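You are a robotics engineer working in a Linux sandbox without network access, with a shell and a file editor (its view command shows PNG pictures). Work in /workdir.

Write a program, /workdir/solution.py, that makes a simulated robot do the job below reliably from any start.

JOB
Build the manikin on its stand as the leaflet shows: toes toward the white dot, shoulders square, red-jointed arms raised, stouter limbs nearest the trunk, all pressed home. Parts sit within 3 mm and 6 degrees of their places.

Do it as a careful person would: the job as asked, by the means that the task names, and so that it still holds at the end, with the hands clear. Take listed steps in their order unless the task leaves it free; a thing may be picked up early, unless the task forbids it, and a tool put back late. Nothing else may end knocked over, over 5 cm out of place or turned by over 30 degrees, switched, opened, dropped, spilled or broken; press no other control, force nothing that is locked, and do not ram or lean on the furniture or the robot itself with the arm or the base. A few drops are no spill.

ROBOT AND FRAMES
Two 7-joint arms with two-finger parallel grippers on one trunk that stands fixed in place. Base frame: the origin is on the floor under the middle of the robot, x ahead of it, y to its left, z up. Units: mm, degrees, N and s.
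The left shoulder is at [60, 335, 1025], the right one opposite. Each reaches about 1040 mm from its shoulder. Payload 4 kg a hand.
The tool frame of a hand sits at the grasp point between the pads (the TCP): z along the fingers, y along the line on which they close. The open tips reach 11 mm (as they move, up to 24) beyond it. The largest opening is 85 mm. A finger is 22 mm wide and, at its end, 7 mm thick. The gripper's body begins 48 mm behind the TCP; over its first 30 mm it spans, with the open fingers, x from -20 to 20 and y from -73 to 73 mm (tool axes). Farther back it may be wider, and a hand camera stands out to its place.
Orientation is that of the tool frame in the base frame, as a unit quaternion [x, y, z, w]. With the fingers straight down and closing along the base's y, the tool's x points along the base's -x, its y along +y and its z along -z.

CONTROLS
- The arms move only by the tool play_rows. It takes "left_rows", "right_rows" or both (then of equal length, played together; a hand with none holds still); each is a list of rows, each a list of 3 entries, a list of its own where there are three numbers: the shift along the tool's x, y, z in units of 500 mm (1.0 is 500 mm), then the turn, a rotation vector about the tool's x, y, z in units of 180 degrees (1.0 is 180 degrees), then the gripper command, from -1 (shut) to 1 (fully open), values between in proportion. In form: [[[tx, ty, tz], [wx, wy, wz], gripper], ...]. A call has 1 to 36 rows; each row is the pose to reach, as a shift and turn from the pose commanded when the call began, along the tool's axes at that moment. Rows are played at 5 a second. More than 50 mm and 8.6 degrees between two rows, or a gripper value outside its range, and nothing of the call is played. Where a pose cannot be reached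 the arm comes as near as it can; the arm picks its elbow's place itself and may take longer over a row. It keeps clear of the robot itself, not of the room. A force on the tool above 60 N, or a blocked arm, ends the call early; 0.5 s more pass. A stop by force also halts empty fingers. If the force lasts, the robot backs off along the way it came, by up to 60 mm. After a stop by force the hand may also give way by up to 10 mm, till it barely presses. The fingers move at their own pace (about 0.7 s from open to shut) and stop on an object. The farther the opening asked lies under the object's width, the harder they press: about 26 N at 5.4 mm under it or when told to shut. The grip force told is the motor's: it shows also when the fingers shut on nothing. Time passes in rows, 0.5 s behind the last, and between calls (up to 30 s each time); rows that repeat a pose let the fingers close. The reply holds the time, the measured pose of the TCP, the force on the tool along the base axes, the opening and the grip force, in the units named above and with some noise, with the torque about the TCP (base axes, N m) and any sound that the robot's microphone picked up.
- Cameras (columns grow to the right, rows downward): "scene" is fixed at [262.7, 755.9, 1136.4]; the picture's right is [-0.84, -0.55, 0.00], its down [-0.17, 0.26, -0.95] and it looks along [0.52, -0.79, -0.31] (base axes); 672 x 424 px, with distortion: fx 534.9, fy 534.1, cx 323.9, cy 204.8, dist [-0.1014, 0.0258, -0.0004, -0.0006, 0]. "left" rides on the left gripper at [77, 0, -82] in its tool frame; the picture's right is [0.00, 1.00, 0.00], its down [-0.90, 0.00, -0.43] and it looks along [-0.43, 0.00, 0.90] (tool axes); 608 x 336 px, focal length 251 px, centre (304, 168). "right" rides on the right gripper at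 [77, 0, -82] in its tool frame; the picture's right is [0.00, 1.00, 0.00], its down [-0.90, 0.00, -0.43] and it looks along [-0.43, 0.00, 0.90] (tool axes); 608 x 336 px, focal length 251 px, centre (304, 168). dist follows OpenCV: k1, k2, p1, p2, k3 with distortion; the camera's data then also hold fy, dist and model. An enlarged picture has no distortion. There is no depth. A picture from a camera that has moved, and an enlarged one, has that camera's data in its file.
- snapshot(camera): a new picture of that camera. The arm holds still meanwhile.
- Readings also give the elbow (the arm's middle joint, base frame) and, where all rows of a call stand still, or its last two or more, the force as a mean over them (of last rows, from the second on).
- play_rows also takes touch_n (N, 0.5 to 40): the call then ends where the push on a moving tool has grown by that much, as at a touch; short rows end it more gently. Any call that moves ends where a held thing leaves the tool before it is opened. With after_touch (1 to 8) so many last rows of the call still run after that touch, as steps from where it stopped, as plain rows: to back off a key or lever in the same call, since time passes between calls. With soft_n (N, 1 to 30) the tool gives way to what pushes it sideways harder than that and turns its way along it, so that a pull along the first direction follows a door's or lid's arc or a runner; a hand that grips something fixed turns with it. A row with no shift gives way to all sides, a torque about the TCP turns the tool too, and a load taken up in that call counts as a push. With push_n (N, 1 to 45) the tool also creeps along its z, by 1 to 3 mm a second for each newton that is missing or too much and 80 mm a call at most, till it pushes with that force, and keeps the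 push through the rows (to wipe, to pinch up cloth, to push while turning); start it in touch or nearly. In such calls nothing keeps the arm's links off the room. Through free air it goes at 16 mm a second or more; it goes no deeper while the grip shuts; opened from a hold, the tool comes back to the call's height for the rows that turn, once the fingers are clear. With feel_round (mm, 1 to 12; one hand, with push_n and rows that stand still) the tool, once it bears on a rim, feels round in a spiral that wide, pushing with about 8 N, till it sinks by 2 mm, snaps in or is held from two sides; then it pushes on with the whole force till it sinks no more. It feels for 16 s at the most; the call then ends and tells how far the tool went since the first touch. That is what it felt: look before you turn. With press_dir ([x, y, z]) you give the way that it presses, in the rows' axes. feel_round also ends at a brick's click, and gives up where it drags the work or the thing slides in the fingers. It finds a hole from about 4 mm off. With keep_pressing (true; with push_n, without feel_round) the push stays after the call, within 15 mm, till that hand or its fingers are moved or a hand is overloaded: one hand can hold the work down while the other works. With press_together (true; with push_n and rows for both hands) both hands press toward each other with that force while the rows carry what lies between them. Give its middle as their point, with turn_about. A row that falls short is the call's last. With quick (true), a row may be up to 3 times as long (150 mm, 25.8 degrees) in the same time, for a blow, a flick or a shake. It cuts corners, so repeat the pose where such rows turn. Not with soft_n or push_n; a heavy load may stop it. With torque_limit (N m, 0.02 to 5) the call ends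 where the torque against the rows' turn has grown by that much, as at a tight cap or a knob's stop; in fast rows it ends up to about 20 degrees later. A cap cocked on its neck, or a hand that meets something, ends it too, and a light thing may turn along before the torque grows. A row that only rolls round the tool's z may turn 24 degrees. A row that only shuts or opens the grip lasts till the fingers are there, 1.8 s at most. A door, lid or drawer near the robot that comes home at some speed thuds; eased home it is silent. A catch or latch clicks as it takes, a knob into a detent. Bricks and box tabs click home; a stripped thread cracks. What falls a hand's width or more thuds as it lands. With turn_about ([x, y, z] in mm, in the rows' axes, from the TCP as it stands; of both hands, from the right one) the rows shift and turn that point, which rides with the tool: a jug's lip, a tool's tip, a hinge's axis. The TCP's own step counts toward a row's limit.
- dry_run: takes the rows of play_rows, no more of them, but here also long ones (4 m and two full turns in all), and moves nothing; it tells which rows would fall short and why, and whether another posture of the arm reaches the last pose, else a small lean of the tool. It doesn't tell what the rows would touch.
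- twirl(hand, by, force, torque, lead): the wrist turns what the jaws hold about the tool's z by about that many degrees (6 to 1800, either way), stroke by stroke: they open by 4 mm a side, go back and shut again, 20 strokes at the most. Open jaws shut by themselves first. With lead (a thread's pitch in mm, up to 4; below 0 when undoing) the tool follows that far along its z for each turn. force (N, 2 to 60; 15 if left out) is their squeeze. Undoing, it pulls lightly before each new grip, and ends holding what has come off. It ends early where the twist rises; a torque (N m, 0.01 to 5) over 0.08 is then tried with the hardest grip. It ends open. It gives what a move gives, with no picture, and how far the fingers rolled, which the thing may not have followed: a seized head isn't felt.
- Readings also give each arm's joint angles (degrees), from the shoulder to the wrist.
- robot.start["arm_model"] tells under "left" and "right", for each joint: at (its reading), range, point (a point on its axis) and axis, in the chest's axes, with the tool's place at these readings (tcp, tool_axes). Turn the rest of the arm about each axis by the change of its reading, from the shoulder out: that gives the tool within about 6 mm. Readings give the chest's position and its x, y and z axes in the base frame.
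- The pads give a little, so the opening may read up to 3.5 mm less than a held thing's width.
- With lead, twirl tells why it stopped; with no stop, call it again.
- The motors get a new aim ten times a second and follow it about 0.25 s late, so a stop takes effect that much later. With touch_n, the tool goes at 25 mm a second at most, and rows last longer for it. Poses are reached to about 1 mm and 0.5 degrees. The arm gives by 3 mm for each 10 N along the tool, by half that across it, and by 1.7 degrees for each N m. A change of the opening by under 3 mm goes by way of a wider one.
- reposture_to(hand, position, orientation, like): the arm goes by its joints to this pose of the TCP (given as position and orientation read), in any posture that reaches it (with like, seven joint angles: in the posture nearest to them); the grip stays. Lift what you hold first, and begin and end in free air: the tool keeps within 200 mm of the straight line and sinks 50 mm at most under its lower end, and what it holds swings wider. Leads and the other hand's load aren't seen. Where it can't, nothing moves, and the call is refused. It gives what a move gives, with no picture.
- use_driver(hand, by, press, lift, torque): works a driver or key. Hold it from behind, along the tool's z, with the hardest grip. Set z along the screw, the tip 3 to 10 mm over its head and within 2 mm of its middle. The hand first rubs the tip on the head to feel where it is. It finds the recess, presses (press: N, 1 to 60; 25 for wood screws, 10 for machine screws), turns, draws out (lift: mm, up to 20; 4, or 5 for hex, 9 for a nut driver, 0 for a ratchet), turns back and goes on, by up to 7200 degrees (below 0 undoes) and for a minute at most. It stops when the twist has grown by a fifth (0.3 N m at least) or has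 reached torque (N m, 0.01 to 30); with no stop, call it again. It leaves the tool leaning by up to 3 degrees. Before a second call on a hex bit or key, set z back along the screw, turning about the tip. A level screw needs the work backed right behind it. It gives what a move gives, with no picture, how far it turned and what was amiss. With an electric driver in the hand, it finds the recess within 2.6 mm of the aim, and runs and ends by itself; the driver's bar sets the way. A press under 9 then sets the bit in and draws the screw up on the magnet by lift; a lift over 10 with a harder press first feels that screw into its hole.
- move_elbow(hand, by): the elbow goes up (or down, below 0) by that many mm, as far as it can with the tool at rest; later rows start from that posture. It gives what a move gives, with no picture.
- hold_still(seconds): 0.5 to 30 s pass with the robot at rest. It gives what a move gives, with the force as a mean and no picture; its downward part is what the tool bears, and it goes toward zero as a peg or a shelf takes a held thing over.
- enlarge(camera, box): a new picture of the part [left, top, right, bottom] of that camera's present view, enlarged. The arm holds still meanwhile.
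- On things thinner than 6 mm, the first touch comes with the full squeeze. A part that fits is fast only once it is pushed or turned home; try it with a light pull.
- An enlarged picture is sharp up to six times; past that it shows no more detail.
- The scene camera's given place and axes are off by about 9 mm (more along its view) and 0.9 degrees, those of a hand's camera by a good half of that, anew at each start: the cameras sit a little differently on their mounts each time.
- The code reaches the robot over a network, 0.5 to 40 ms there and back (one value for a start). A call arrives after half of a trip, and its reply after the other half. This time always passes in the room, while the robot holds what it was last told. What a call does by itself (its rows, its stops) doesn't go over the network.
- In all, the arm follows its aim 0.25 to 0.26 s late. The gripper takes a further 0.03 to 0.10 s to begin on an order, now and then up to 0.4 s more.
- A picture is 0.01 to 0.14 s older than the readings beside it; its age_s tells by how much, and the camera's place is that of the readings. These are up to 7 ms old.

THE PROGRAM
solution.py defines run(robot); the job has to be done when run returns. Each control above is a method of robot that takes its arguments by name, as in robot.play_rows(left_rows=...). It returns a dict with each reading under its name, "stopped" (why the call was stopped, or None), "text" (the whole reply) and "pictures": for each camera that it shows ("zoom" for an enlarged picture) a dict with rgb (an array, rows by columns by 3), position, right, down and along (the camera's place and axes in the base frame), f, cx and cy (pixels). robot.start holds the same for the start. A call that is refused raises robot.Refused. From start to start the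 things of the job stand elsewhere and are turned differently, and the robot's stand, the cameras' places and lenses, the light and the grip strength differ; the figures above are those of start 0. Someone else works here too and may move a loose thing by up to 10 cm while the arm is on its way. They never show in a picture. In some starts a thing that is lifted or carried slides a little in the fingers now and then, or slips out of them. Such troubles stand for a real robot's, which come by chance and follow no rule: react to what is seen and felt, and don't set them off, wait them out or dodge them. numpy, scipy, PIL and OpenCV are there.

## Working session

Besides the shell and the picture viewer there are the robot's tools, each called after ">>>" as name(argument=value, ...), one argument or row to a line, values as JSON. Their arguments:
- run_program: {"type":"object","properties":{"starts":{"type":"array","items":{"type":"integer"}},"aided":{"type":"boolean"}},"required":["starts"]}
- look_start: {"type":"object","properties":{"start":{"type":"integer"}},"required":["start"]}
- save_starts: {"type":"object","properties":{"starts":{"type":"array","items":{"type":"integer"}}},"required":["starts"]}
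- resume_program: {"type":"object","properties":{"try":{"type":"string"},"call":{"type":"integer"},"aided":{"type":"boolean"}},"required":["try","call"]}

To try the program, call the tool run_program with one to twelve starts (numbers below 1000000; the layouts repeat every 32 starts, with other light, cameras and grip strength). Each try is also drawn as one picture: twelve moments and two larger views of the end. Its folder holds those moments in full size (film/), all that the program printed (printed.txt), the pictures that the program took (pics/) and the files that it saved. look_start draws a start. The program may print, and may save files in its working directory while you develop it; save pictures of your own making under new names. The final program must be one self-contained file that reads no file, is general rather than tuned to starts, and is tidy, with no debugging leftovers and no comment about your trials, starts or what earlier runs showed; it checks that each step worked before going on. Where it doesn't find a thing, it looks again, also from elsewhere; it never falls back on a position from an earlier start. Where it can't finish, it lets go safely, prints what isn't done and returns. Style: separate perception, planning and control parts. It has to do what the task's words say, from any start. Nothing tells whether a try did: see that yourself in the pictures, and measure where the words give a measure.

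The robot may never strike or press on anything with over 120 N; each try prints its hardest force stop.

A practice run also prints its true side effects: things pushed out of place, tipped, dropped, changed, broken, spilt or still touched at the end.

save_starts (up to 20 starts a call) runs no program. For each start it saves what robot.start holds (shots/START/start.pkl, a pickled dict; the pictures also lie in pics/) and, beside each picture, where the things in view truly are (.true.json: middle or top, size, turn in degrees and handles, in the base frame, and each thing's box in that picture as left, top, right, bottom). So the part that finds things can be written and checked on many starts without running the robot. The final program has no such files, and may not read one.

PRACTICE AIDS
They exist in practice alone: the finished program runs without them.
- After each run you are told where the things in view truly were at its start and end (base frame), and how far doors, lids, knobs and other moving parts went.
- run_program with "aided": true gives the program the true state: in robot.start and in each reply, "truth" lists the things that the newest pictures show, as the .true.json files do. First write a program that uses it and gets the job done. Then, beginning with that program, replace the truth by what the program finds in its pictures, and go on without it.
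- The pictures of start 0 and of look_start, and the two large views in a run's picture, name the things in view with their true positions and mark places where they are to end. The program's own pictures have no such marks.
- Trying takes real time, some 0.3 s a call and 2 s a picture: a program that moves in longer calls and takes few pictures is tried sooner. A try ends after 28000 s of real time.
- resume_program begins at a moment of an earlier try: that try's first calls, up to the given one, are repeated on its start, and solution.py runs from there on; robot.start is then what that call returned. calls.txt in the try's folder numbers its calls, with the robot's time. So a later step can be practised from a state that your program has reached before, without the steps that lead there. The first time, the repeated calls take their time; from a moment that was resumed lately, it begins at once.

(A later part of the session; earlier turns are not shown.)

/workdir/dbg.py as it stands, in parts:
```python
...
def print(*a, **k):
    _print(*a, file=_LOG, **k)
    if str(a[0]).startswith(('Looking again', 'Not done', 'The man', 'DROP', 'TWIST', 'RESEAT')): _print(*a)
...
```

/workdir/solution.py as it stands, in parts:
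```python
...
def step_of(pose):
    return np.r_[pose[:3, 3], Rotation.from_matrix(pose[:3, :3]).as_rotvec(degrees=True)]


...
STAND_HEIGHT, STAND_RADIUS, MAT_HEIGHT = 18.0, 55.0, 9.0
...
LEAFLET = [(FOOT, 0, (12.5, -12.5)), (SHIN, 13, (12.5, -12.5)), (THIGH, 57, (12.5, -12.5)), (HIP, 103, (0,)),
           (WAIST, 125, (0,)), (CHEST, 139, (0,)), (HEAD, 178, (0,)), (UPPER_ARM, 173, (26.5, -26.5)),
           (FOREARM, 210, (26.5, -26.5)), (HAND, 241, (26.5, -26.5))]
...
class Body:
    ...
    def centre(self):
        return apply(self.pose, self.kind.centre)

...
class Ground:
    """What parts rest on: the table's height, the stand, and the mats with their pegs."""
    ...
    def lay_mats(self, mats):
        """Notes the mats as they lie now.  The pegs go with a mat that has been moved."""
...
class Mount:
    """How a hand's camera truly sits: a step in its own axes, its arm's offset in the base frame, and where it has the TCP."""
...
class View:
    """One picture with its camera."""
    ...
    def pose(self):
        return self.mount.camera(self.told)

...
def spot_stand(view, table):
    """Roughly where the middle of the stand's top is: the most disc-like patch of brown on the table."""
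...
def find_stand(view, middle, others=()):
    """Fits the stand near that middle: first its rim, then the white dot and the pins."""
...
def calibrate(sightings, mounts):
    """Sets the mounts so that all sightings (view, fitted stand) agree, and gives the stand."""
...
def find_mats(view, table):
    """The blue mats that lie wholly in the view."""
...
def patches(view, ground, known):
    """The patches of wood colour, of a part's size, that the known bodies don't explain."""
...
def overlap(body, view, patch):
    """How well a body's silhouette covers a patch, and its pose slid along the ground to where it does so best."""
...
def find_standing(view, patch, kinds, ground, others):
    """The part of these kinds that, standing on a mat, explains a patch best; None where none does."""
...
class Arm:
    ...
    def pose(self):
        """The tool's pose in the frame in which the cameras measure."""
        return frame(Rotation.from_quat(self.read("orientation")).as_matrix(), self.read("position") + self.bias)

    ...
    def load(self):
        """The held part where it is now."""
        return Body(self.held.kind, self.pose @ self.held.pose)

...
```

>>> run_program(
  starts=[552243,877652,325141,744503,118392,228474,182716,453854,555849,322559,463233,634158],
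)

```text
start 552243: the program ran to its end; ended at 589 s after 597 calls; force stops 0; side effects: none; picture: runs/058_start552243/film.png
truly, at the start (base frame, mm): manikin stand middle [760.0, -1.0, 753.0], turned -116.0 degrees; manikin hip block middle [743.0, 284.0, 764.0], turned -89.0 degrees; manikin foot middle [656.0, 233.0, 759.0], turned -89.0 degrees; manikin shin middle [744.0, 194.0, 775.0], turned -89.0 degrees; manikin thigh middle [742.0, 374.0, 779.0], turned -89.0 degrees; manikin foot middle [673.0, -211.0, 759.0], turned -84.0 degrees; manikin shin middle [761.0, -211.0, 775.0], turned -84.0 degrees; manikin thigh middle [781.0, -390.0, 779.0], turned -84.0 degrees; manikin waist ball middle [662.0, 333.0, 760.0], turned -89.0 degrees; manikin chest middle [771.0, -301.0, 772.0], turned -84.0 degrees; manikin head middle [697.0, -359.0, 767.0], turned -84.0 degrees; manikin upper arm middle [664.0, 183.0, 771.0], turned -89.0 degrees; manikin forearm middle [661.0, 383.0, 768.0], turned -89.0 degrees; manikin hand middle [663.0, 283.0, 762.0], turned -89.0 degrees; manikin upper arm middle [691.0, -310.0, 771.0], turned -84.0 degrees; manikin forearm middle [703.0, -409.0, 768.0], turned -84.0 degrees
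truly, at the end (base frame, mm): manikin stand middle [760.0, -1.0, 753.0], turned -116.0 degrees; manikin hip block middle [743.0, 284.0, 764.0], turned -89.0 degrees; manikin foot middle [764.0, 11.0, 769.0], turned -116.0 degrees; manikin shin middle [760.0, -15.0, 797.0], turned -105.0 degrees; manikin foot middle [753.0, -11.0, 769.0], turned -117.0 degrees; manikin shin middle [761.0, -211.0, 775.0], turned -84.0 degrees; manikin thigh middle [781.0, -390.0, 779.0], turned -84.0 degrees; manikin waist ball middle [662.0, 333.0, 760.0], turned -89.0 degrees; manikin chest middle [771.0, -301.0, 772.0], turned -84.0 degrees; manikin head middle [697.0, -359.0, 767.0], turned -84.0 degrees; manikin upper arm middle [664.0, 183.0, 771.0], turned -89.0 degrees; manikin upper arm middle [691.0, -310.0, 771.0], turned -84.0 degrees; manikin forearm middle [703.0, -409.0, 768.0], turned -84.0 degrees; manikin hand middle [686.0, -260.0, 762.0], turned -84.0 degrees; manikin parts board middle [703.0, 283.0, 748.0], turned -89.0 degrees; manikin parts board middle [731.0, -305.0, 748.0], turned -84.0 degrees
Looking again: no shin is to be seen.
Looking again: no shin is to be seen.
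Looking again: no shin is to be seen.
Not done: one shin is not mounted; one thigh is not mounted; one thigh is not mounted; one hip block is not mounted; one waist ball is not mounted; one chest is not mounted; one head is not mounted; one upper arm is not mounted; one upper arm is not mounted; one forearm is not mounted; one forearm is not mounted; one hand is not mounted; one hand is not mounted.

start 877652: the program ran to its end; ended at 897 s after 766 calls; force stops 0; side effects: none; picture: runs/058_start877652/film.png
truly, at the start (base frame, mm): manikin stand middle [755.0, -9.0, 753.0], turned -65.0 degrees; manikin hip block middle [752.0, 288.0, 764.0], turned -79.0 degrees; manikin foot middle [675.0, 222.0, 759.0], turned -79.0 degrees; manikin shin middle [769.0, 199.0, 775.0], turned -79.0 degrees; manikin thigh middle [735.0, 376.0, 779.0], turned -79.0 degrees; manikin foot middle [653.0, -213.0, 759.0], turned -83.0 degrees; manikin shin middle [741.0, -213.0, 775.0], turned -83.0 degrees; manikin thigh middle [762.0, -391.0, 779.0], turned -83.0 degrees; manikin waist ball middle [664.0, 322.0, 760.0], turned -79.0 degrees; manikin chest middle [751.0, -302.0, 772.0], turned -83.0 degrees; manikin head middle [678.0, -361.0, 767.0], turned -83.0 degrees; manikin upper arm middle [692.0, 175.0, 771.0], turned -79.0 degrees; manikin forearm middle [655.0, 371.0, 768.0], turned -79.0 degrees; manikin hand middle [673.0, 273.0, 762.0], turned -79.0 degrees; manikin upper arm middle [672.0, -311.0, 771.0], turned -83.0 degrees; manikin forearm middle [684.0, -411.0, 768.0], turned -83.0 degrees
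truly, at the end (base frame, mm): manikin stand middle [755.0, -9.0, 753.0], turned -65.0 degrees; manikin hip block middle [760.0, -6.0, 876.0], turned -65.0 degrees; manikin foot middle [748.0, 2.0, 769.0], turned -66.0 degrees; manikin shin middle [755.0, 5.0, 797.0], turned -124.0 degrees; manikin thigh middle [755.0, 5.0, 846.0], turned -134.0 degrees; manikin foot middle [759.0, -21.0, 769.0], turned -65.0 degrees; manikin shin middle [766.0, -17.0, 797.0], turned -68.0 degrees; manikin thigh middle [766.0, -17.0, 846.0], turned -58.0 degrees; manikin waist ball middle [760.0, -6.0, 894.0], turned -124.0 degrees; manikin chest middle [760.0, -6.0, 921.0], turned -65.0 degrees; manikin head middle [760.0, -6.0, 955.0], turned -57.0 degrees; manikin upper arm middle [749.0, 18.0, 954.0], turned -135.0 degrees; manikin forearm middle [749.0, 18.0, 988.0], turned -102.0 degrees; manikin hand middle [749.0, 18.0, 1013.0], turned -65.0 degrees; manikin upper arm middle [771.0, -30.0, 954.0], turned -19.0 degrees; manikin forearm middle [771.0, -30.0, 988.0], turned -48.0 degrees
The manikin is built.

start 325141: the program ran to its end; ended at 875 s after 730 calls; force stops 0; side effects: none; picture: runs/058_start325141/film.png
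truly, at the start (base frame, mm): manikin stand middle [769.0, -55.0, 753.0], turned -90.0 degrees; manikin hip block middle [749.0, 280.0, 764.0], turned -93.0 degrees; manikin foot middle [659.0, 235.0, 759.0], turned -93.0 degrees; manikin shin middle [745.0, 190.0, 775.0], turned -93.0 degrees; manikin thigh middle [754.0, 370.0, 779.0], turned -93.0 degrees; manikin foot middle [688.0, -200.0, 759.0], turned -96.0 degrees; manikin shin middle [773.0, -220.0, 775.0], turned -96.0 degrees; manikin thigh middle [753.0, -398.0, 779.0], turned -96.0 degrees; manikin waist ball middle [672.0, 334.0, 760.0], turned -93.0 degrees; manikin chest middle [763.0, -309.0, 772.0], turned -96.0 degrees; manikin head middle [678.0, -350.0, 767.0], turned -96.0 degrees; manikin upper arm middle [664.0, 185.0, 771.0], turned -93.0 degrees; manikin forearm middle [674.0, 384.0, 768.0], turned -93.0 degrees; manikin hand middle [669.0, 284.0, 762.0], turned -93.0 degrees; manikin upper arm middle [684.0, -300.0, 771.0], turned -96.0 degrees; manikin forearm middle [673.0, -399.0, 768.0], turned -96.0 degrees
truly, at the end (base frame, mm): manikin stand middle [769.0, -55.0, 753.0], turned -90.0 degrees; manikin hip block middle [775.0, -55.0, 876.0], turned -90.0 degrees; manikin foot middle [768.0, -43.0, 769.0], turned -90.0 degrees; manikin shin middle [775.0, -43.0, 797.0], turned -152.0 degrees; manikin thigh middle [775.0, -42.0, 846.0], turned -163.0 degrees; manikin foot middle [768.0, -68.0, 769.0], turned -90.0 degrees; manikin shin middle [775.0, -68.0, 797.0], turned -86.0 degrees; manikin thigh middle [775.0, -68.0, 846.0], turned -66.0 degrees; manikin waist ball middle [775.0, -55.0, 894.0], turned -134.0 degrees; manikin chest middle [775.0, -55.0, 921.0], turned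 -89.0 degrees; manikin head middle [775.0, -55.0, 955.0], turned -76.0 degrees; manikin upper arm middle [774.0, -29.0, 954.0], turned -151.0 degrees; manikin forearm middle [774.0, -29.0, 988.0], turned -133.0 degrees; manikin hand middle [774.0, -29.0, 1013.0], turned -92.0 degrees; manikin forearm middle [775.0, -82.0, 988.0], turned -65.0 degrees; manikin hand middle [775.0, -82.0, 1013.0], turned -91.0 degrees
The manikin is built.

start 744503: the program ran to its end; ended at 777 s after 672 calls; force stops 0; side effects: none; picture: runs/058_start744503/film.png
truly, at the start (base frame, mm): manikin stand middle [750.0, -16.0, 753.0], turned -79.0 degrees; manikin hip block middle [775.0, 290.0, 764.0], turned -94.0 degrees; manikin foot middle [685.0, 246.0, 759.0], turned -94.0 degrees; manikin shin middle [769.0, 200.0, 775.0], turned -94.0 degrees; manikin thigh middle [781.0, 380.0, 779.0], turned -94.0 degrees; manikin foot middle [648.0, -228.0, 759.0], turned -73.0 degrees; manikin shin middle [735.0, -212.0, 775.0], turned -73.0 degrees; manikin thigh middle [788.0, -384.0, 779.0], turned -73.0 degrees; manikin waist ball middle [699.0, 346.0, 760.0], turned -94.0 degrees; manikin chest middle [761.0, -298.0, 772.0], turned -73.0 degrees; manikin head middle [699.0, -369.0, 767.0], turned -73.0 degrees; manikin upper arm middle [689.0, 196.0, 771.0], turned -94.0 degrees; manikin forearm middle [702.0, 395.0, 768.0], turned -94.0 degrees; manikin hand middle [695.0, 296.0, 762.0], turned -94.0 degrees; manikin upper arm middle [685.0, -321.0, 771.0], turned -73.0 degrees; manikin forearm middle [714.0, -417.0, 768.0], turned -73.0 degrees
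truly, at the end (base frame, mm): manikin stand middle [750.0, -16.0, 753.0], turned -79.0 degrees; manikin hip block middle [756.0, -15.0, 876.0], turned -79.0 degrees; manikin foot middle [747.0, -4.0, 769.0], turned -80.0 degrees; manikin shin middle [754.0, -3.0, 797.0], turned -153.0 degrees; manikin thigh middle [754.0, -3.0, 846.0], turned -163.0 degrees; manikin foot middle [751.0, -29.0, 769.0], turned -79.0 degrees; manikin shin middle [758.0, -27.0, 797.0], turned -62.0 degrees; manikin thigh middle [758.0, -27.0, 846.0], turned -53.0 degrees; manikin waist ball middle [756.0, -15.0, 894.0], turned -138.0 degrees; manikin chest middle [756.0, -15.0, 921.0], turned -79.0 degrees; manikin head middle [756.0, -14.0, 955.0], turned -62.0 degrees; manikin upper arm middle [751.0, 11.0, 954.0], turned -163.0 degrees; manikin forearm middle [751.0, 11.0, 988.0], turned -134.0 degrees; manikin hand middle [751.0, 11.0, 1013.0], turned -80.0 degrees; manikin upper arm middle [761.0, -41.0, 954.0], turned -3.0 degrees; manikin forearm middle [762.0, -41.0, 988.0], turned -43.0 degrees
The manikin is built.

start 118392: the program ran to its end; ended at 960 s after 831 calls; force stops 0; side effects: none; picture: runs/058_start118392/film.png
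truly, at the start (base frame, mm): manikin stand middle [742.0, 5.0, 753.0], turned -60.0 degrees; manikin hip block middle [752.0, 267.0, 764.0], turned -81.0 degrees; manikin foot middle [673.0, 205.0, 759.0], turned -81.0 degrees; manikin shin middle [765.0, 178.0, 775.0], turned -81.0 degrees; manikin thigh middle [738.0, 356.0, 779.0], turned -81.0 degrees; manikin foot middle [654.0, -207.0, 759.0], turned -90.0 degrees; manikin shin middle [741.0, -217.0, 775.0], turned -90.0 degrees; manikin thigh middle [741.0, -397.0, 779.0], turned -90.0 degrees; manikin waist ball middle [665.0, 305.0, 760.0], turned -81.0 degrees; manikin chest middle [741.0, -307.0, 772.0], turned -90.0 degrees; manikin head middle [661.0, -357.0, 767.0], turned -90.0 degrees; manikin upper arm middle [688.0, 157.0, 771.0], turned -81.0 degrees; manikin forearm middle [658.0, 354.0, 768.0], turned -81.0 degrees; manikin hand middle [673.0, 255.0, 762.0], turned -81.0 degrees; manikin upper arm middle [661.0, -307.0, 771.0], turned -90.0 degrees; manikin forearm middle [661.0, -407.0, 768.0], turned -90.0 degrees
truly, at the end (base frame, mm): manikin stand middle [742.0, 5.0, 753.0], turned -60.0 degrees; manikin hip block middle [748.0, 8.0, 876.0], turned -60.0 degrees; manikin foot middle [735.0, 15.0, 769.0], turned -60.0 degrees; manikin shin middle [741.0, 19.0, 797.0], turned -140.0 degrees; manikin thigh middle [741.0, 19.0, 846.0], turned -142.0 degrees; manikin foot middle [748.0, -7.0, 769.0], turned -61.0 degrees; manikin shin middle [754.0, -3.0, 797.0], turned -71.0 degrees; manikin thigh middle [754.0, -3.0, 846.0], turned -49.0 degrees; manikin waist ball middle [748.0, 8.0, 894.0], turned -122.0 degrees; manikin chest middle [748.0, 8.0, 921.0], turned -61.0 degrees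; manikin head middle [748.0, 8.0, 954.0], turned -72.0 degrees; manikin upper arm middle [735.0, 31.0, 954.0], turned -133.0 degrees; manikin forearm middle [760.0, -16.0, 988.0], turned -112.0 degrees; manikin hand middle [735.0, 31.0, 1013.0], turned -62.0 degrees; manikin upper arm middle [760.0, -16.0, 954.0], turned -30.0 degrees; manikin forearm middle [735.0, 31.0, 988.0], turned -50.0 degrees
Looking again: the shin has slid too far in the fingers.
Looking again: the shin was put down to be taken anew.
The manikin is built.

start 228474: the program ran to its end; ended at 1585 s after 1363 calls; force stops 0; side effects: none; picture: runs/058_start228474/film.png
truly, at the start (base frame, mm): manikin stand middle [744.0, 15.0, 753.0], turned -101.0 degrees; manikin hip block middle [777.0, 266.0, 764.0], turned -90.0 degrees; manikin foot middle [689.0, 216.0, 759.0], turned -90.0 degrees; manikin shin middle [776.0, 176.0, 775.0], turned -90.0 degrees; manikin thigh middle [777.0, 356.0, 779.0], turned -90.0 degrees; manikin foot middle [656.0, -215.0, 759.0], turned -88.0 degrees; manikin shin middle [744.0, -222.0, 775.0], turned -88.0 degrees; manikin thigh middle [750.0, -402.0, 779.0], turned -88.0 degrees; manikin waist ball middle [697.0, 316.0, 760.0], turned -90.0 degrees; manikin chest middle [747.0, -312.0, 772.0], turned -88.0 degrees; manikin head middle [669.0, -365.0, 767.0], turned -88.0 degrees; manikin upper arm middle [696.0, 166.0, 771.0], turned -90.0 degrees; manikin forearm middle [697.0, 366.0, 768.0], turned -90.0 degrees; manikin hand middle [697.0, 266.0, 762.0], turned -90.0 degrees; manikin upper arm middle [667.0, -315.0, 771.0], turned -88.0 degrees; manikin forearm middle [670.0, -415.0, 768.0], turned -88.0 degrees
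truly, at the end (base frame, mm): manikin stand middle [744.0, 16.0, 753.0], turned -101.0 degrees; manikin hip block middle [750.0, 14.0, 876.0], turned -100.0 degrees; manikin foot middle [745.0, 28.0, 769.0], turned -101.0 degrees; manikin shin middle [752.0, 27.0, 797.0], turned -101.0 degrees; manikin thigh middle [752.0, 27.0, 846.0], turned -112.0 degrees; manikin foot middle [740.0, 4.0, 769.0], turned -102.0 degrees; manikin shin middle [748.0, 2.0, 797.0], turned -29.0 degrees; manikin thigh middle [748.0, 2.0, 846.0], turned -9.0 degrees; manikin waist ball middle [750.0, 14.0, 894.0], turned -111.0 degrees; manikin chest middle [750.0, 14.0, 921.0], turned -101.0 degrees; manikin head middle [750.0, 15.0, 955.0], turned -58.0 degrees; manikin upper arm middle [755.0, 40.0, 954.0], turned -150.0 degrees; manikin forearm middle [755.0, 40.0, 988.0], turned -110.0 degrees; manikin hand middle [755.0, 40.0, 1013.0], turned -100.0 degrees; manikin forearm middle [745.0, -12.0, 988.0], turned -47.0 degrees; manikin hand middle [745.0, -12.0, 1013.0], turned -100.0 degrees
Looking again: the upper arm slipped out of the fingers.
Looking again: the hand is not seen at its place.
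Looking again: no hand is to be seen.
Looking again: no hand is to be seen.
Looking again: the stand may have turned with the hand.
The manikin is built.

start 182716: the program ran to its end; ended at 811 s after 680 calls; force stops 0; side effects: none; picture: runs/058_start182716/film.png
truly, at the start (base frame, mm): manikin stand middle [748.0, -12.0, 753.0], turned -70.0 degrees; manikin hip block middle [760.0, 293.0, 764.0], turned -80.0 degrees; manikin foot middle [683.0, 228.0, 759.0], turned -80.0 degrees; manikin shin middle [776.0, 204.0, 775.0], turned -80.0 degrees; manikin thigh middle [744.0, 381.0, 779.0], turned -80.0 degrees; manikin foot middle [658.0, -204.0, 759.0], turned -81.0 degrees; manikin shin middle [745.0, -200.0, 775.0], turned -81.0 degrees; manikin thigh middle [775.0, -377.0, 779.0], turned -81.0 degrees; manikin waist ball middle [672.0, 328.0, 760.0], turned -80.0 degrees; manikin chest middle [760.0, -289.0, 772.0], turned -81.0 degrees; manikin head middle [689.0, -351.0, 767.0], turned -81.0 degrees; manikin upper arm middle [700.0, 180.0, 771.0], turned -80.0 degrees; manikin forearm middle [663.0, 377.0, 768.0], turned -80.0 degrees; manikin hand middle [681.0, 278.0, 762.0], turned -80.0 degrees; manikin upper arm middle [681.0, -302.0, 771.0], turned -81.0 degrees; manikin forearm middle [698.0, -400.0, 768.0], turned -81.0 degrees
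truly, at the end (base frame, mm): manikin stand middle [747.0, -12.0, 753.0], turned -70.0 degrees; manikin hip block middle [753.0, -10.0, 876.0], turned -70.0 degrees; manikin foot middle [742.0, 0.0, 769.0], turned -70.0 degrees; manikin shin middle [749.0, 2.0, 797.0], turned -129.0 degrees; manikin thigh middle [749.0, 2.0, 846.0], turned -139.0 degrees; manikin foot middle [751.0, -24.0, 769.0], turned -70.0 degrees; manikin shin middle [757.0, -21.0, 797.0], turned -70.0 degrees; manikin thigh middle [757.0, -21.0, 846.0], turned -60.0 degrees; manikin waist ball middle [753.0, -10.0, 894.0], turned -117.0 degrees; manikin chest middle [753.0, -10.0, 921.0], turned -70.0 degrees; manikin head middle [753.0, -10.0, 954.0], turned -60.0 degrees; manikin upper arm middle [744.0, 15.0, 954.0], turned -140.0 degrees; manikin forearm middle [744.0, 15.0, 988.0], turned -119.0 degrees; manikin hand middle [744.0, 15.0, 1013.0], turned -71.0 degrees; manikin upper arm middle [762.0, -35.0, 954.0], turned 1.0 degrees; manikin forearm middle [762.0, -35.0, 988.0], turned -51.0 degrees
The manikin is built.

start 453854: the program ran to its end; ended at 966 s after 836 calls; force stops 0; side effects: none; picture: runs/058_start453854/film.png
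truly, at the start (base frame, mm): manikin stand middle [770.0, -39.0, 753.0], turned -114.0 degrees; manikin hip block middle [743.0, 272.0, 764.0], turned -84.0 degrees; manikin foot middle [662.0, 213.0, 759.0], turned -84.0 degrees; manikin shin middle [753.0, 183.0, 775.0], turned -84.0 degrees; manikin thigh middle [733.0, 362.0, 779.0], turned -84.0 degrees; manikin foot middle [700.0, -194.0, 759.0], turned -100.0 degrees; manikin shin middle [784.0, -219.0, 775.0], turned -100.0 degrees; manikin thigh middle [753.0, -397.0, 779.0], turned -100.0 degrees; manikin waist ball middle [658.0, 313.0, 760.0], turned -84.0 degrees; manikin chest middle [769.0, -308.0, 772.0], turned -100.0 degrees; manikin head middle [681.0, -343.0, 767.0], turned -100.0 degrees; manikin upper arm middle [674.0, 164.0, 771.0], turned -84.0 degrees; manikin forearm middle [652.0, 363.0, 768.0], turned -84.0 degrees; manikin hand middle [663.0, 264.0, 762.0], turned -84.0 degrees; manikin upper arm middle [690.0, -294.0, 771.0], turned -100.0 degrees; manikin forearm middle [673.0, -393.0, 768.0], turned -100.0 degrees
truly, at the end (base frame, mm): manikin stand middle [770.0, -39.0, 753.0], turned -114.0 degrees; manikin hip block middle [775.0, -42.0, 876.0], turned -115.0 degrees; manikin foot middle [774.0, -27.0, 769.0], turned -115.0 degrees; manikin shin middle [780.0, -30.0, 797.0], turned -99.0 degrees; manikin thigh middle [780.0, -30.0, 846.0], turned -109.0 degrees; manikin foot middle [763.0, -50.0, 769.0], turned -116.0 degrees; manikin shin middle [770.0, -53.0, 797.0], turned -54.0 degrees; manikin thigh middle [770.0, -53.0, 846.0], turned -35.0 degrees; manikin waist ball middle [775.0, -42.0, 894.0], turned -140.0 degrees; manikin chest middle [775.0, -42.0, 921.0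], turned -115.0 degrees; manikin head middle [775.0, -41.0, 956.0], turned -76.0 degrees; manikin upper arm middle [787.0, -18.0, 954.0], turned -139.0 degrees; manikin forearm middle [787.0, -18.0, 988.0], turned -108.0 degrees; manikin hand middle [787.0, -18.0, 1013.0], turned -114.0 degrees; manikin forearm middle [764.0, -66.0, 988.0], turned -65.0 degrees; manikin hand middle [764.0, -66.0, 1013.0], turned -113.0 degrees
Looking again: the stand may have turned with the hand.
The manikin is built.

start 555849: the program ran to its end; ended at 1011 s after 915 calls; force stops 0; side effects: none; picture: runs/058_start555849/film.png
truly, at the start (base frame, mm): manikin stand middle [764.0, 11.0, 753.0], turned -122.0 degrees; manikin hip block middle [767.0, 282.0, 764.0], turned -93.0 degrees; manikin foot middle [678.0, 236.0, 759.0], turned -93.0 degrees; manikin shin middle [763.0, 193.0, 775.0], turned -93.0 degrees; manikin thigh middle [771.0, 372.0, 779.0], turned -93.0 degrees; manikin foot middle [649.0, -212.0, 759.0], turned -78.0 degrees; manikin shin middle [736.0, -204.0, 775.0], turned -78.0 degrees; manikin thigh middle [774.0, -380.0, 779.0], turned -78.0 degrees; manikin waist ball middle [690.0, 336.0, 760.0], turned -93.0 degrees; manikin chest middle [755.0, -292.0, 772.0], turned -78.0 degrees; manikin head middle [687.0, -357.0, 767.0], turned -78.0 degrees; manikin upper arm middle [683.0, 186.0, 771.0], turned -93.0 degrees; manikin forearm middle [692.0, 386.0, 768.0], turned -93.0 degrees; manikin upper arm middle [677.0, -308.0, 771.0], turned -78.0 degrees; manikin forearm middle [698.0, -406.0, 768.0], turned -78.0 degrees; manikin hand middle [667.0, -259.0, 762.0], turned -78.0 degrees
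truly, at the end (base frame, mm): manikin stand middle [764.0, 11.0, 753.0], turned -122.0 degrees; manikin hip block middle [770.0, 8.0, 876.0], turned -122.0 degrees; manikin foot middle [770.0, 23.0, 769.0], turned -123.0 degrees; manikin shin middle [776.0, 19.0, 797.0], turned -105.0 degrees; manikin thigh middle [776.0, 19.0, 846.0], turned -38.0 degrees; manikin foot middle [757.0, 1.0, 769.0], turned -122.0 degrees; manikin shin middle [763.0, -3.0, 797.0], turned -40.0 degrees; manikin thigh middle [763.0, -3.0, 846.0], turned -51.0 degrees; manikin waist ball middle [770.0, 8.0, 894.0], turned -115.0 degrees; manikin chest middle [770.0, 8.0, 921.0], turned -123.0 degrees; manikin head middle [770.0, 8.0, 954.0], turned -49.0 degrees; manikin upper arm middle [784.0, 30.0, 954.0], turned -153.0 degrees; manikin forearm middle [755.0, -14.0, 988.0], turned -115.0 degrees; manikin hand middle [784.0, 30.0, 1013.0], turned -121.0 degrees; manikin upper arm middle [755.0, -14.0, 954.0], turned -20.0 degrees; manikin forearm middle [784.0, 30.0, 988.0], turned -42.0 degrees
Looking again: the thigh slipped out of the fingers.
Looking again: the left arm finds no posture for its way.
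Looking again: the left arm finds no posture for its way.
Looking again: the thigh was put down to be taken anew.
The manikin is built.

start 322559: the program ran to its end; ended at 803 s after 666 calls; force stops 0; side effects: none; picture: runs/058_start322559/film.png
truly, at the start (base frame, mm): manikin stand middle [771.0, -57.0, 753.0], turned -100.0 degrees; manikin hip block middle [745.0, 289.0, 764.0], turned -90.0 degrees; manikin foot middle [658.0, 239.0, 759.0], turned -90.0 degrees; manikin shin middle [745.0, 199.0, 775.0], turned -90.0 degrees; manikin thigh middle [746.0, 379.0, 779.0], turned -90.0 degrees; manikin foot middle [684.0, -176.0, 759.0], turned -102.0 degrees; manikin shin middle [768.0, -204.0, 775.0], turned -102.0 degrees; manikin thigh middle [731.0, -380.0, 779.0], turned -102.0 degrees; manikin waist ball middle [666.0, 339.0, 760.0], turned -90.0 degrees; manikin chest middle [750.0, -292.0, 772.0], turned -102.0 degrees; manikin head middle [661.0, -325.0, 767.0], turned -102.0 degrees; manikin upper arm middle [665.0, 189.0, 771.0], turned -90.0 degrees; manikin forearm middle [666.0, 389.0, 768.0], turned -90.0 degrees; manikin hand middle [665.0, 289.0, 762.0], turned -90.0 degrees; manikin upper arm middle [671.0, -276.0, 771.0], turned -102.0 degrees; manikin forearm middle [651.0, -373.0, 768.0], turned -102.0 degrees
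truly, at the end (base frame, mm): manikin stand middle [771.0, -57.0, 753.0], turned -100.0 degrees; manikin hip block middle [777.0, -58.0, 876.0], turned -100.0 degrees; manikin foot middle [772.0, -44.0, 769.0], turned -100.0 degrees; manikin shin middle [779.0, -46.0, 797.0], turned -110.0 degrees; manikin thigh middle [779.0, -46.0, 846.0], turned -120.0 degrees; manikin foot middle [768.0, -69.0, 769.0], turned -101.0 degrees; manikin shin middle [775.0, -70.0, 797.0], turned -42.0 degrees; manikin thigh middle [775.0, -70.0, 846.0], turned -31.0 degrees; manikin waist ball middle [777.0, -58.0, 894.0], turned -130.0 degrees; manikin chest middle [777.0, -58.0, 921.0], turned -99.0 degrees; manikin head middle [777.0, -58.0, 955.0], turned -72.0 degrees; manikin upper arm middle [781.0, -32.0, 954.0], turned -150.0 degrees; manikin forearm middle [781.0, -32.0, 988.0], turned -131.0 degrees; manikin hand middle [781.0, -32.0, 1013.0], turned -100.0 degrees; manikin upper arm middle [773.0, -84.0, 954.0], turned -50.0 degrees; manikin forearm middle [773.0, -84.0, 988.0], turned -71.0 degrees
The manikin is built.

start 463233: the program ran to its end; ended at 849 s after 719 calls; force stops 0; side effects: none; picture: runs/058_start463233/film.png
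truly, at the start (base frame, mm): manikin stand middle [755.0, -56.0, 753.0], turned -92.0 degrees; manikin hip block middle [756.0, 286.0, 764.0], turned -81.0 degrees; manikin foot middle [678.0, 222.0, 759.0], turned -81.0 degrees; manikin shin middle [771.0, 197.0, 775.0], turned -81.0 degrees; manikin thigh middle [742.0, 375.0, 779.0], turned -81.0 degrees; manikin foot middle [671.0, -203.0, 759.0], turned -93.0 degrees; manikin shin middle [757.0, -217.0, 775.0], turned -93.0 degrees; manikin thigh middle [748.0, -397.0, 779.0], turned -93.0 degrees; manikin waist ball middle [669.0, 322.0, 760.0], turned -81.0 degrees; manikin chest middle [753.0, -307.0, 772.0], turned -93.0 degrees; manikin head middle [670.0, -353.0, 767.0], turned -93.0 degrees; manikin upper arm middle [693.0, 174.0, 771.0], turned -81.0 degrees; manikin forearm middle [661.0, 372.0, 768.0], turned -81.0 degrees; manikin hand middle [677.0, 273.0, 762.0], turned -81.0 degrees; manikin upper arm middle [673.0, -303.0, 771.0], turned -93.0 degrees; manikin forearm middle [668.0, -403.0, 768.0], turned -93.0 degrees
truly, at the end (base frame, mm): manikin stand middle [755.0, -56.0, 753.0], turned -92.0 degrees; manikin hip block middle [761.0, -56.0, 876.0], turned -92.0 degrees; manikin foot middle [755.0, -44.0, 769.0], turned -92.0 degrees; manikin shin middle [762.0, -44.0, 797.0], turned -143.0 degrees; manikin thigh middle [762.0, -44.0, 846.0], turned -112.0 degrees; manikin foot middle [754.0, -69.0, 769.0], turned -92.0 degrees; manikin shin middle [761.0, -69.0, 797.0], turned -86.0 degrees; manikin thigh middle [761.0, -69.0, 846.0], turned -5.0 degrees; manikin waist ball middle [761.0, -56.0, 894.0], turned -119.0 degrees; manikin chest middle [761.0, -56.0, 921.0], turned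 -93.0 degrees; manikin head middle [761.0, -56.0, 954.0], turned -75.0 degrees; manikin upper arm middle [763.0, -30.0, 954.0], turned -143.0 degrees; manikin forearm middle [763.0, -30.0, 988.0], turned -112.0 degrees; manikin hand middle [763.0, -30.0, 1013.0], turned -92.0 degrees; manikin upper arm middle [760.0, -83.0, 954.0], turned -26.0 degrees; manikin forearm middle [760.0, -83.0, 988.0], turned -64.0 degrees
The manikin is built.

start 634158: the program ran to its end; ended at 956 s after 849 calls; force stops 0; side effects: none; picture: runs/058_start634158/film.png
truly, at the start (base frame, mm): manikin stand middle [731.0, -47.0, 753.0], turned -97.0 degrees; manikin hip block middle [740.0, 280.0, 764.0], turned -75.0 degrees; manikin foot middle [669.0, 209.0, 759.0], turned -75.0 degrees; manikin shin middle [763.0, 193.0, 775.0], turned -75.0 degrees; manikin thigh middle [716.0, 367.0, 779.0], turned -75.0 degrees; manikin foot middle [648.0, -206.0, 759.0], turned -77.0 degrees; manikin shin middle [736.0, -197.0, 775.0], turned -77.0 degrees; manikin thigh middle [775.0, -372.0, 779.0], turned -77.0 degrees; manikin waist ball middle [649.0, 307.0, 760.0], turned -75.0 degrees; manikin chest middle [755.0, -285.0, 772.0], turned -77.0 degrees; manikin head middle [688.0, -351.0, 767.0], turned -77.0 degrees; manikin upper arm middle [689.0, 162.0, 771.0], turned -75.0 degrees; manikin forearm middle [636.0, 355.0, 768.0], turned -75.0 degrees; manikin hand middle [662.0, 259.0, 762.0], turned -75.0 degrees; manikin upper arm middle [677.0, -302.0, 771.0], turned -77.0 degrees; manikin forearm middle [699.0, -400.0, 768.0], turned -77.0 degrees
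truly, at the end (base frame, mm): manikin stand middle [731.0, -47.0, 753.0], turned -97.0 degrees; manikin hip block middle [737.0, -48.0, 876.0], turned -96.0 degrees; manikin foot middle [731.0, -34.0, 769.0], turned -97.0 degrees; manikin shin middle [738.0, -35.0, 797.0], turned -92.0 degrees; manikin thigh middle [738.0, -35.0, 846.0], turned -102.0 degrees; manikin foot middle [728.0, -59.0, 769.0], turned -95.0 degrees; manikin shin middle [735.0, -60.0, 797.0], turned -15.0 degrees; manikin thigh middle [735.0, -60.0, 846.0], turned -5.0 degrees; manikin waist ball middle [737.0, -48.0, 894.0], turned -141.0 degrees; manikin chest middle [737.0, -48.0, 921.0], turned -96.0 degrees; manikin head middle [736.0, -47.0, 955.0], turned -53.0 degrees; manikin upper arm middle [739.0, -21.0, 954.0], turned 83.0 degrees; manikin forearm middle [739.0, -21.0, 988.0], turned -102.0 degrees; manikin hand middle [739.0, -21.0, 1013.0], turned -97.0 degrees; manikin upper arm middle [734.0, -74.0, 954.0], turned 8.0 degrees; manikin forearm middle [734.0, -74.0, 988.0], turned -45.0 degrees
Looking again: the upper arm slipped out of the fingers.
Looking again: the figure is not where it was.
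The manikin is built.
```

```bash
cd /workdir; ls runs/058_start552243/pics | grep png | tr '\n' ' ' | cut -c1-1500; echo; sed -n 40,100p runs/058_start552243/calls.txt | awk '{printf "%s:%s ", $1, $4}'; echo; cat tile.py; F=""; for s in 877652 325141 744503 118392 228474 182716 453854 555849 322559 463233 634158; do F="$F $(ls runs/058_start$s/pics/*zoom.png | tail -1)"; done; python tile.py v/end58.png 3 0.8 $F
```

```text
000_left.png 000_right.png 000_scene.png 005_left.png 006_left.png 009_zoom.png 013_zoom.png 016_zoom.png 020_left.png 021_zoom.png 025_left.png 026_zoom.png 029_zoom.png 033_zoom.png 036_right.png 037_right.png 040_zoom.png 044_zoom.png 048_zoom.png 051_right.png 052_zoom.png 056_right.png 057_zoom.png 061_zoom.png 065_zoom.png 073_left.png 074_zoom.png 075_right.png 077_zoom.png 078_zoom.png 079_zoom.png 084_left.png 085_right.png 086_left.png 087_zoom.png 088_zoom.png 090_zoom.png 091_zoom.png 092_zoom.png 093_right.png 094_zoom.png 095_zoom.png 096_zoom.png 102_left.png 103_right.png 109_left.png 110_right.png 111_zoom.png 116_left.png 117_zoom.png 118_right.png 119_zoom.png 126_left.png 127_zoom.png 128_right.png 129_zoom.png 133_zoom.png 136_zoom.png 139_zoom.png 142_zoom.png 145_zoom.png 149_zoom.png 152_zoom.png 155_zoom.png 159_zoom.png 162_zoom.png 167_zoom.png 171_zoom.png 174_zoom.png 177_zoom.png 180_zoom.png 183_zoom.png 187_zoom.png 190_zoom.png 193_zoom.png 196_zoom.png 200_zoom.png 203_zoom.png 206_zoom.png 209_zoom.png 213_zoom.png 219_zoom.png 223_zoom.png 235_zoom.png 238_zoom.png 239_zoom.png 247_zoom.png 248_zoom.png 253_zoom.png 256_zoom.png 266_zoom.png 269_zoom.png 270_zoom.png 280_zoom.png 281_zoom.png 286_zoom.png 290_zoom.png 298_zoom.png 301_zoom.png 302_zoom.png 318_zoom.png 319_zoom.png 320_zoom.png 321_zoom.png 328_left.png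 329_zoom.png 330_right.png 331_zoom.png 332_zoom.png 333_zoom.png 339_zoom.png 340_zoom.png 341_zoom.png 342_zoom.png 348_

40:dry_run 41:play_rows 42:snapshot 43:enlarge 44:dry_run 45:play_rows 46:snapshot 47:enlarge 48:dry_run 49:play_rows 50:enlarge 51:dry_run 52:play_rows 53:enlarge 54:play_rows 55:play_rows 56:dry_run 57:play_rows 58:dry_run 59:play_rows 60:snapshot 61:enlarge 62:snapshot 63:enlarge 64:enlarge 65:enlarge 66:dry_run 67:play_rows 68:dry_run 69:play_rows 70:snapshot 71:snapshot 72:snapshot 73:enlarge 74:enlarge 75:enlarge 76:enlarge 77:enlarge 78:snapshot 79:enlarge 80:enlarge 81:enlarge 82:dry_run 83:play_rows 84:dry_run 85:play_rows 86:snapshot 87:snapshot 88:dry_run 89:play_rows 90:dry_run 91:play_rows 92:snapshot 93:snapshot 94:enlarge 95:dry_run 96:play_rows 97:dry_run 98:play_rows 99:snapshot 100:enlarge 
import sys
from PIL import Image, ImageDraw
def tile(out, files, cols=2, scale=1.0):
    ims=[Image.open(f).convert('RGB') for f in files]
    ims=[i.resize((int(i.width*scale),int(i.height*scale)),Image.LANCZOS) for i in ims]
    w=max(i.width for i in ims); h=max(i.height for i in ims)
    rows=(len(ims)+cols-1)//cols
    o=Image.new('RGB',(w*cols,h*rows))
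    for k,i in enumerate(ims):
        ImageDraw.Draw(i).text((3,3),files[k].split('/')[-1],fill=(255,255,0))
        o.paste(i,((k%cols)*w,(k//cols)*h))
    o.save(out)
if __name__=='__main__':
    tile(sys.argv[1],sys.argv[4:],int(sys.argv[2]),float(sys.argv[3]))
```

View /workdir/runs/058_start552243/film.png

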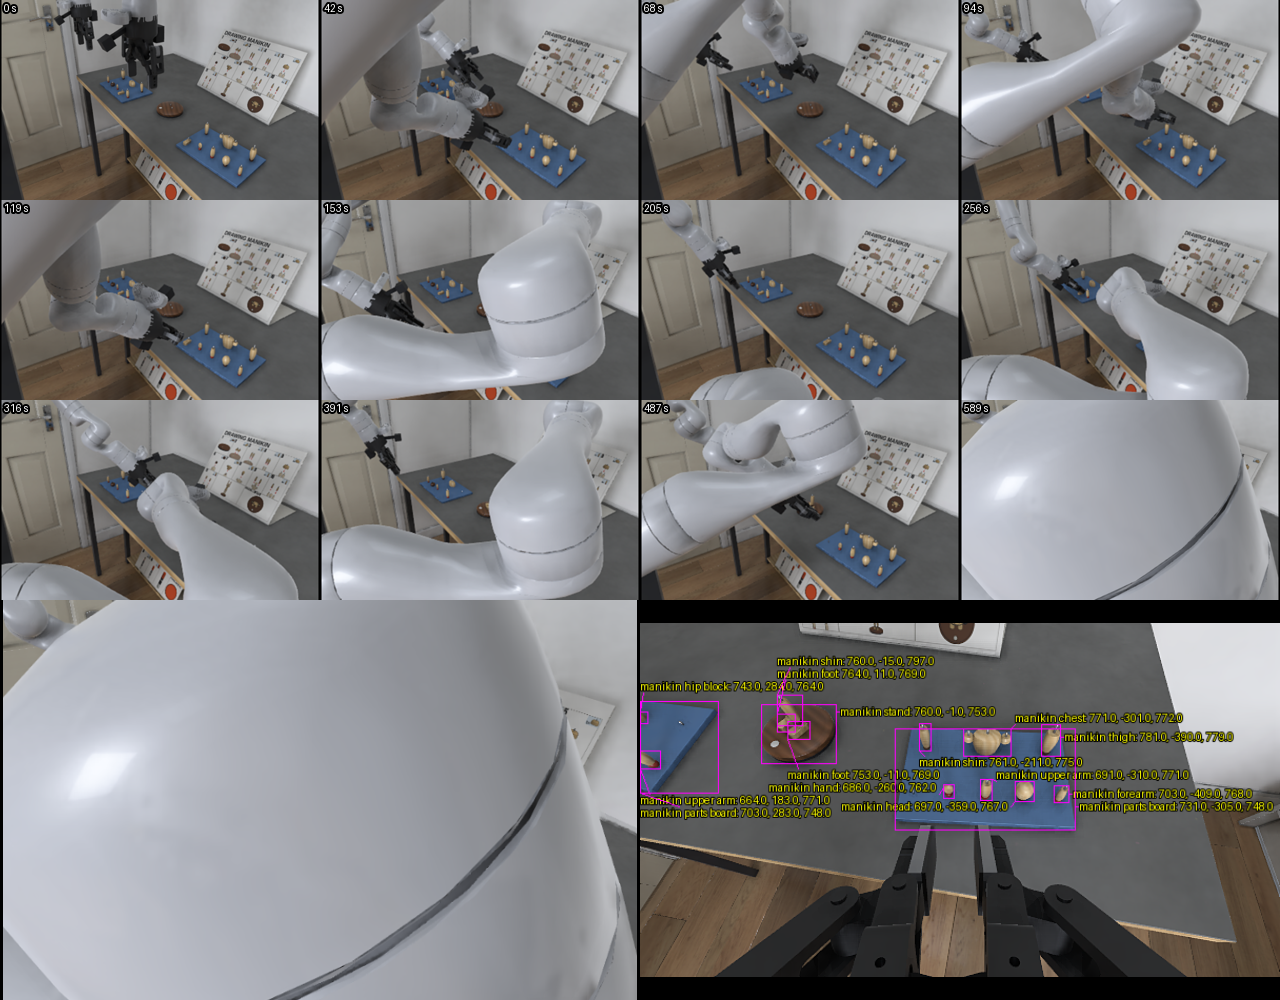

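View /workdir/v/end58.png

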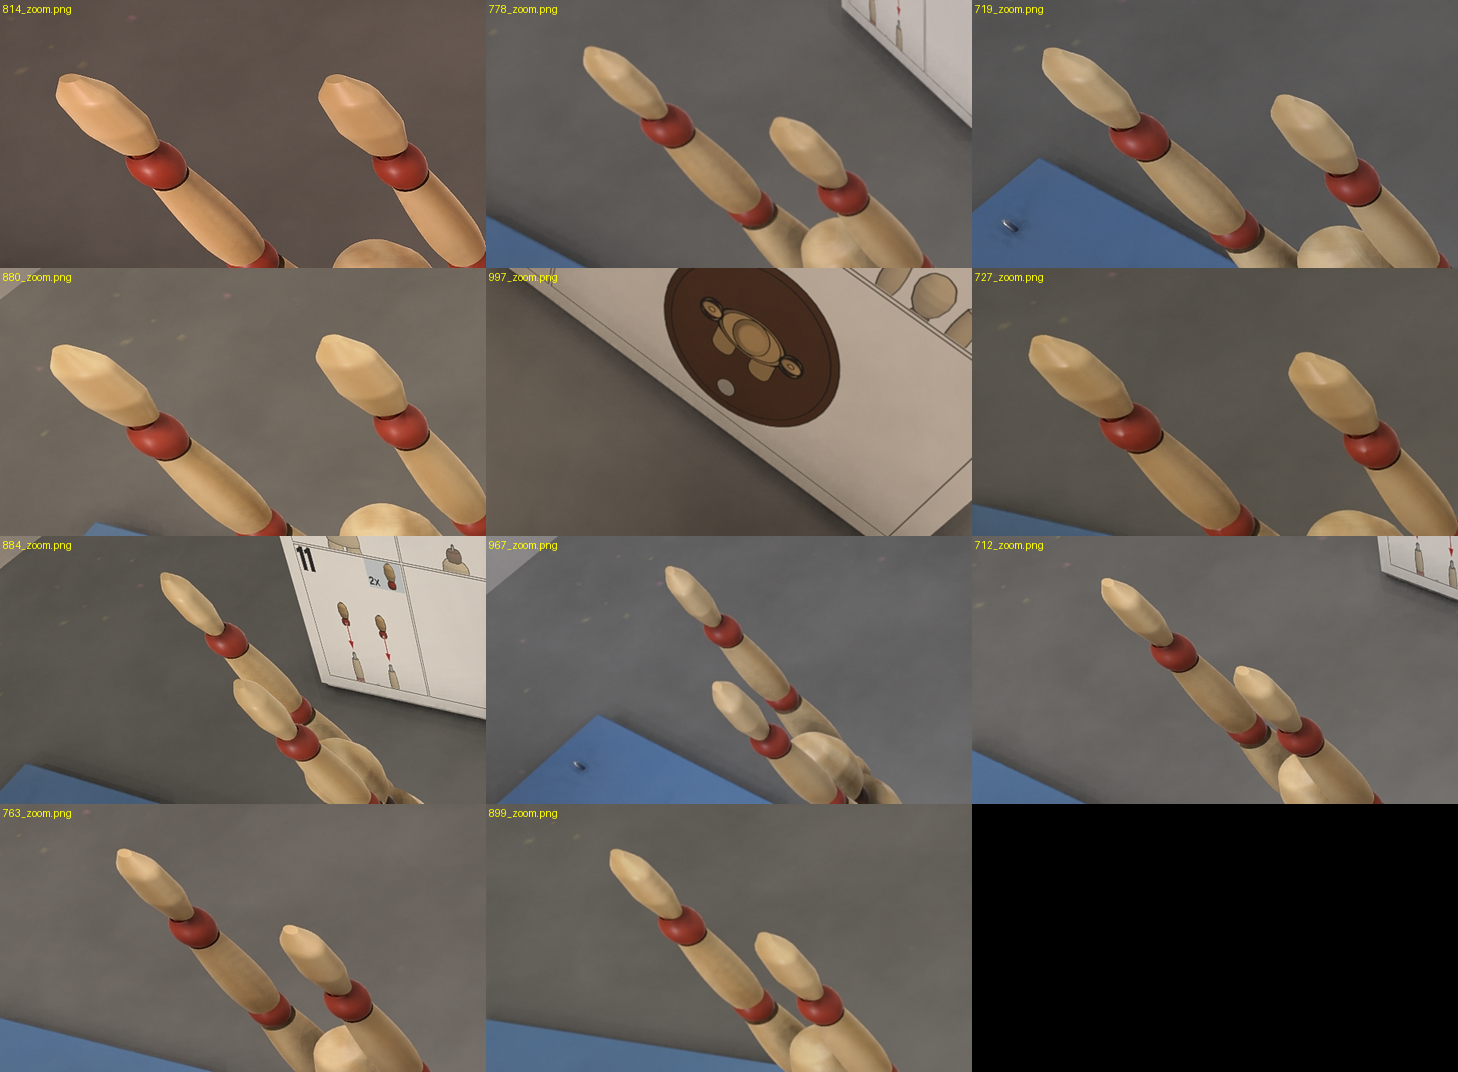

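```bash
cd /workdir; cp solution.py final58.py; cat > t43.py <<'EOF'
import sys, json, glob
sys.path.insert(0, '/workdir')
import final58 as S, numpy as np
from final58 import *
from PIL import Image
np.set_printoptions(precision=2, suppress=True, linewidth=170)
P = '/workdir/runs/058_start552243/pics/'
def pic(n):
    f = glob.glob(P + f'{n:03}_*.png')[0]
    j = json.load(open(f[:-3] + 'json')); j['rgb'] = np.array(Image.open(f).convert('RGB')); return j
mounts = [Mount(), Mount()]; sight = []
for m, ns in zip(mounts, ([9, 13, 16, 21, 26, 29, 33], [40, 44, 48, 52, 57, 61, 65])):
    for n in ns:
        v = View(pic(n), m); f = find_stand(v, spot_stand(v, 740))
        if f.good: sight.append((v, f.body))
stand, mis = calibrate(sight, mounts); print(len(sight), step_of(stand.pose), mis)
ground = Ground(stand.pose[2, 3] - STAND_HEIGHT, stand)
import pickle; pickle.dump(([(m.step, m.offset) for m in mounts], stand.pose), open('off/cal552243.pkl', 'wb'))
ground.lay_mats([mat for n, m, s in ((84, mounts[0], 1), (85, mounts[1], -1)) for mat in find_mats(View(pic(n), m).__class__(pic(n), m), ground.table) if mat.centre[1] * s > 0])
_fit = S.fit
def fit2(body, *a, **k):
    f = _fit(body, *a, **k); print('        fit', body.kind.name, round(f.support, 2), round(overlap(f.body, a[0][0], PATCH[0])[0], 2)); return f
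S.fit = fit2; PATCH = [None]
loose = []
want = Counter({k: len(a) for k, _, a in LEAFLET})
for n, m in [(87, 0), (88, 0), (90, 0), (91, 0), (92, 0), (94, 1), (95, 1), (96, 1)]:
    v = View(pic(n), mounts[m])
    for p in patches(v, ground, [stand] + loose):
        PATCH[0] = p; print(n, p.spot.round(), p.whole, len(p.rows))
        if p.whole and 600 < p.spot[0] < 900:
            b = find_standing(v, p, list(want - Counter(x.kind for x in loose)), ground, [stand] + loose)
            print('   ->', b and (b.kind.name, b.centre.round()))
            if b: loose.append(b)
print({k.name: n for k, n in (want - Counter(x.kind for x in loose)).items()})
EOF
OMP_NUM_THREADS=1 timeout 200 python t43.py; python tile.py v/s552.png 2 1 runs/058_start552243/pics/{093_right,094_zoom,095_zoom,096_zoom,111_zoom,119_zoom}.png
```

```text
14 [ 764.93   -3.82  757.5    -0.     -0.   -115.88] 0.47127686199682833
87 [737. 286. 754.] False 5415
87 [672. 176. 754.] True 3993
        fit upper arm 0.98 0.92
        fit foot 0.76 0.89
        fit foot 0.53 0.88
   -> ('upper arm', array([664., 183., 767.]))
87 [655. 233. 754.] True 4896
        fit foot 0.96 0.98
        fit foot 0.8 0.95
   -> ('foot', array([656., 232., 755.]))
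87 [667. 282. 754.] True 2159
        fit hand 1.0 0.95
   -> ('hand', array([663., 283., 762.]))
87 [661. 325. 754.] False 817
88 [762. 185. 754.] True 4966
        fit shin 0.95 0.94
   -> ('shin', array([744., 194., 771.]))
88 [745. 284. 754.] True 11897
        fit hip block 1.0 0.98
   -> ('hip block', array([743., 284., 760.]))
90 [545. 226. 754.] False 11288
90 [542. 303. 754.] False 22834
91 [663. 333. 754.] True 6112
        fit waist ball 1.0 0.98
   -> ('waist ball', array([662., 333., 756.]))
91 [668. 387. 754.] True 4272
        fit forearm 0.98 0.95
   -> ('forearm', array([661., 383., 764.]))
92 [763. 381. 754.] True 13275
        fit thigh 0.92 0.95
   -> ('thigh', array([742., 374., 772.]))
94 [ 702. -310.  754.] False 5069
94 [ 691. -259.  754.] True 2809
        fit hand 1.0 0.98
   -> ('hand', array([ 686., -260.,  762.]))
94 [ 672. -212.  754.] True 5999
        fit foot 0.99 0.97
        fit foot 0.76 0.93
   -> ('foot', array([ 673., -211.,  755.]))
95 [ 805. -398.  754.] True 9375
        fit thigh 0.92 0.93
   -> ('thigh', array([ 781., -390.,  772.]))
95 [ 788. -301.  754.] True 22256
        fit chest 0.97 0.93
   -> ('chest', array([ 771., -301.,  768.]))
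96 [ 545. -480.  754.] False 27165
{'shin': 1, 'head': 1, 'upper arm': 1, 'forearm': 1}
```

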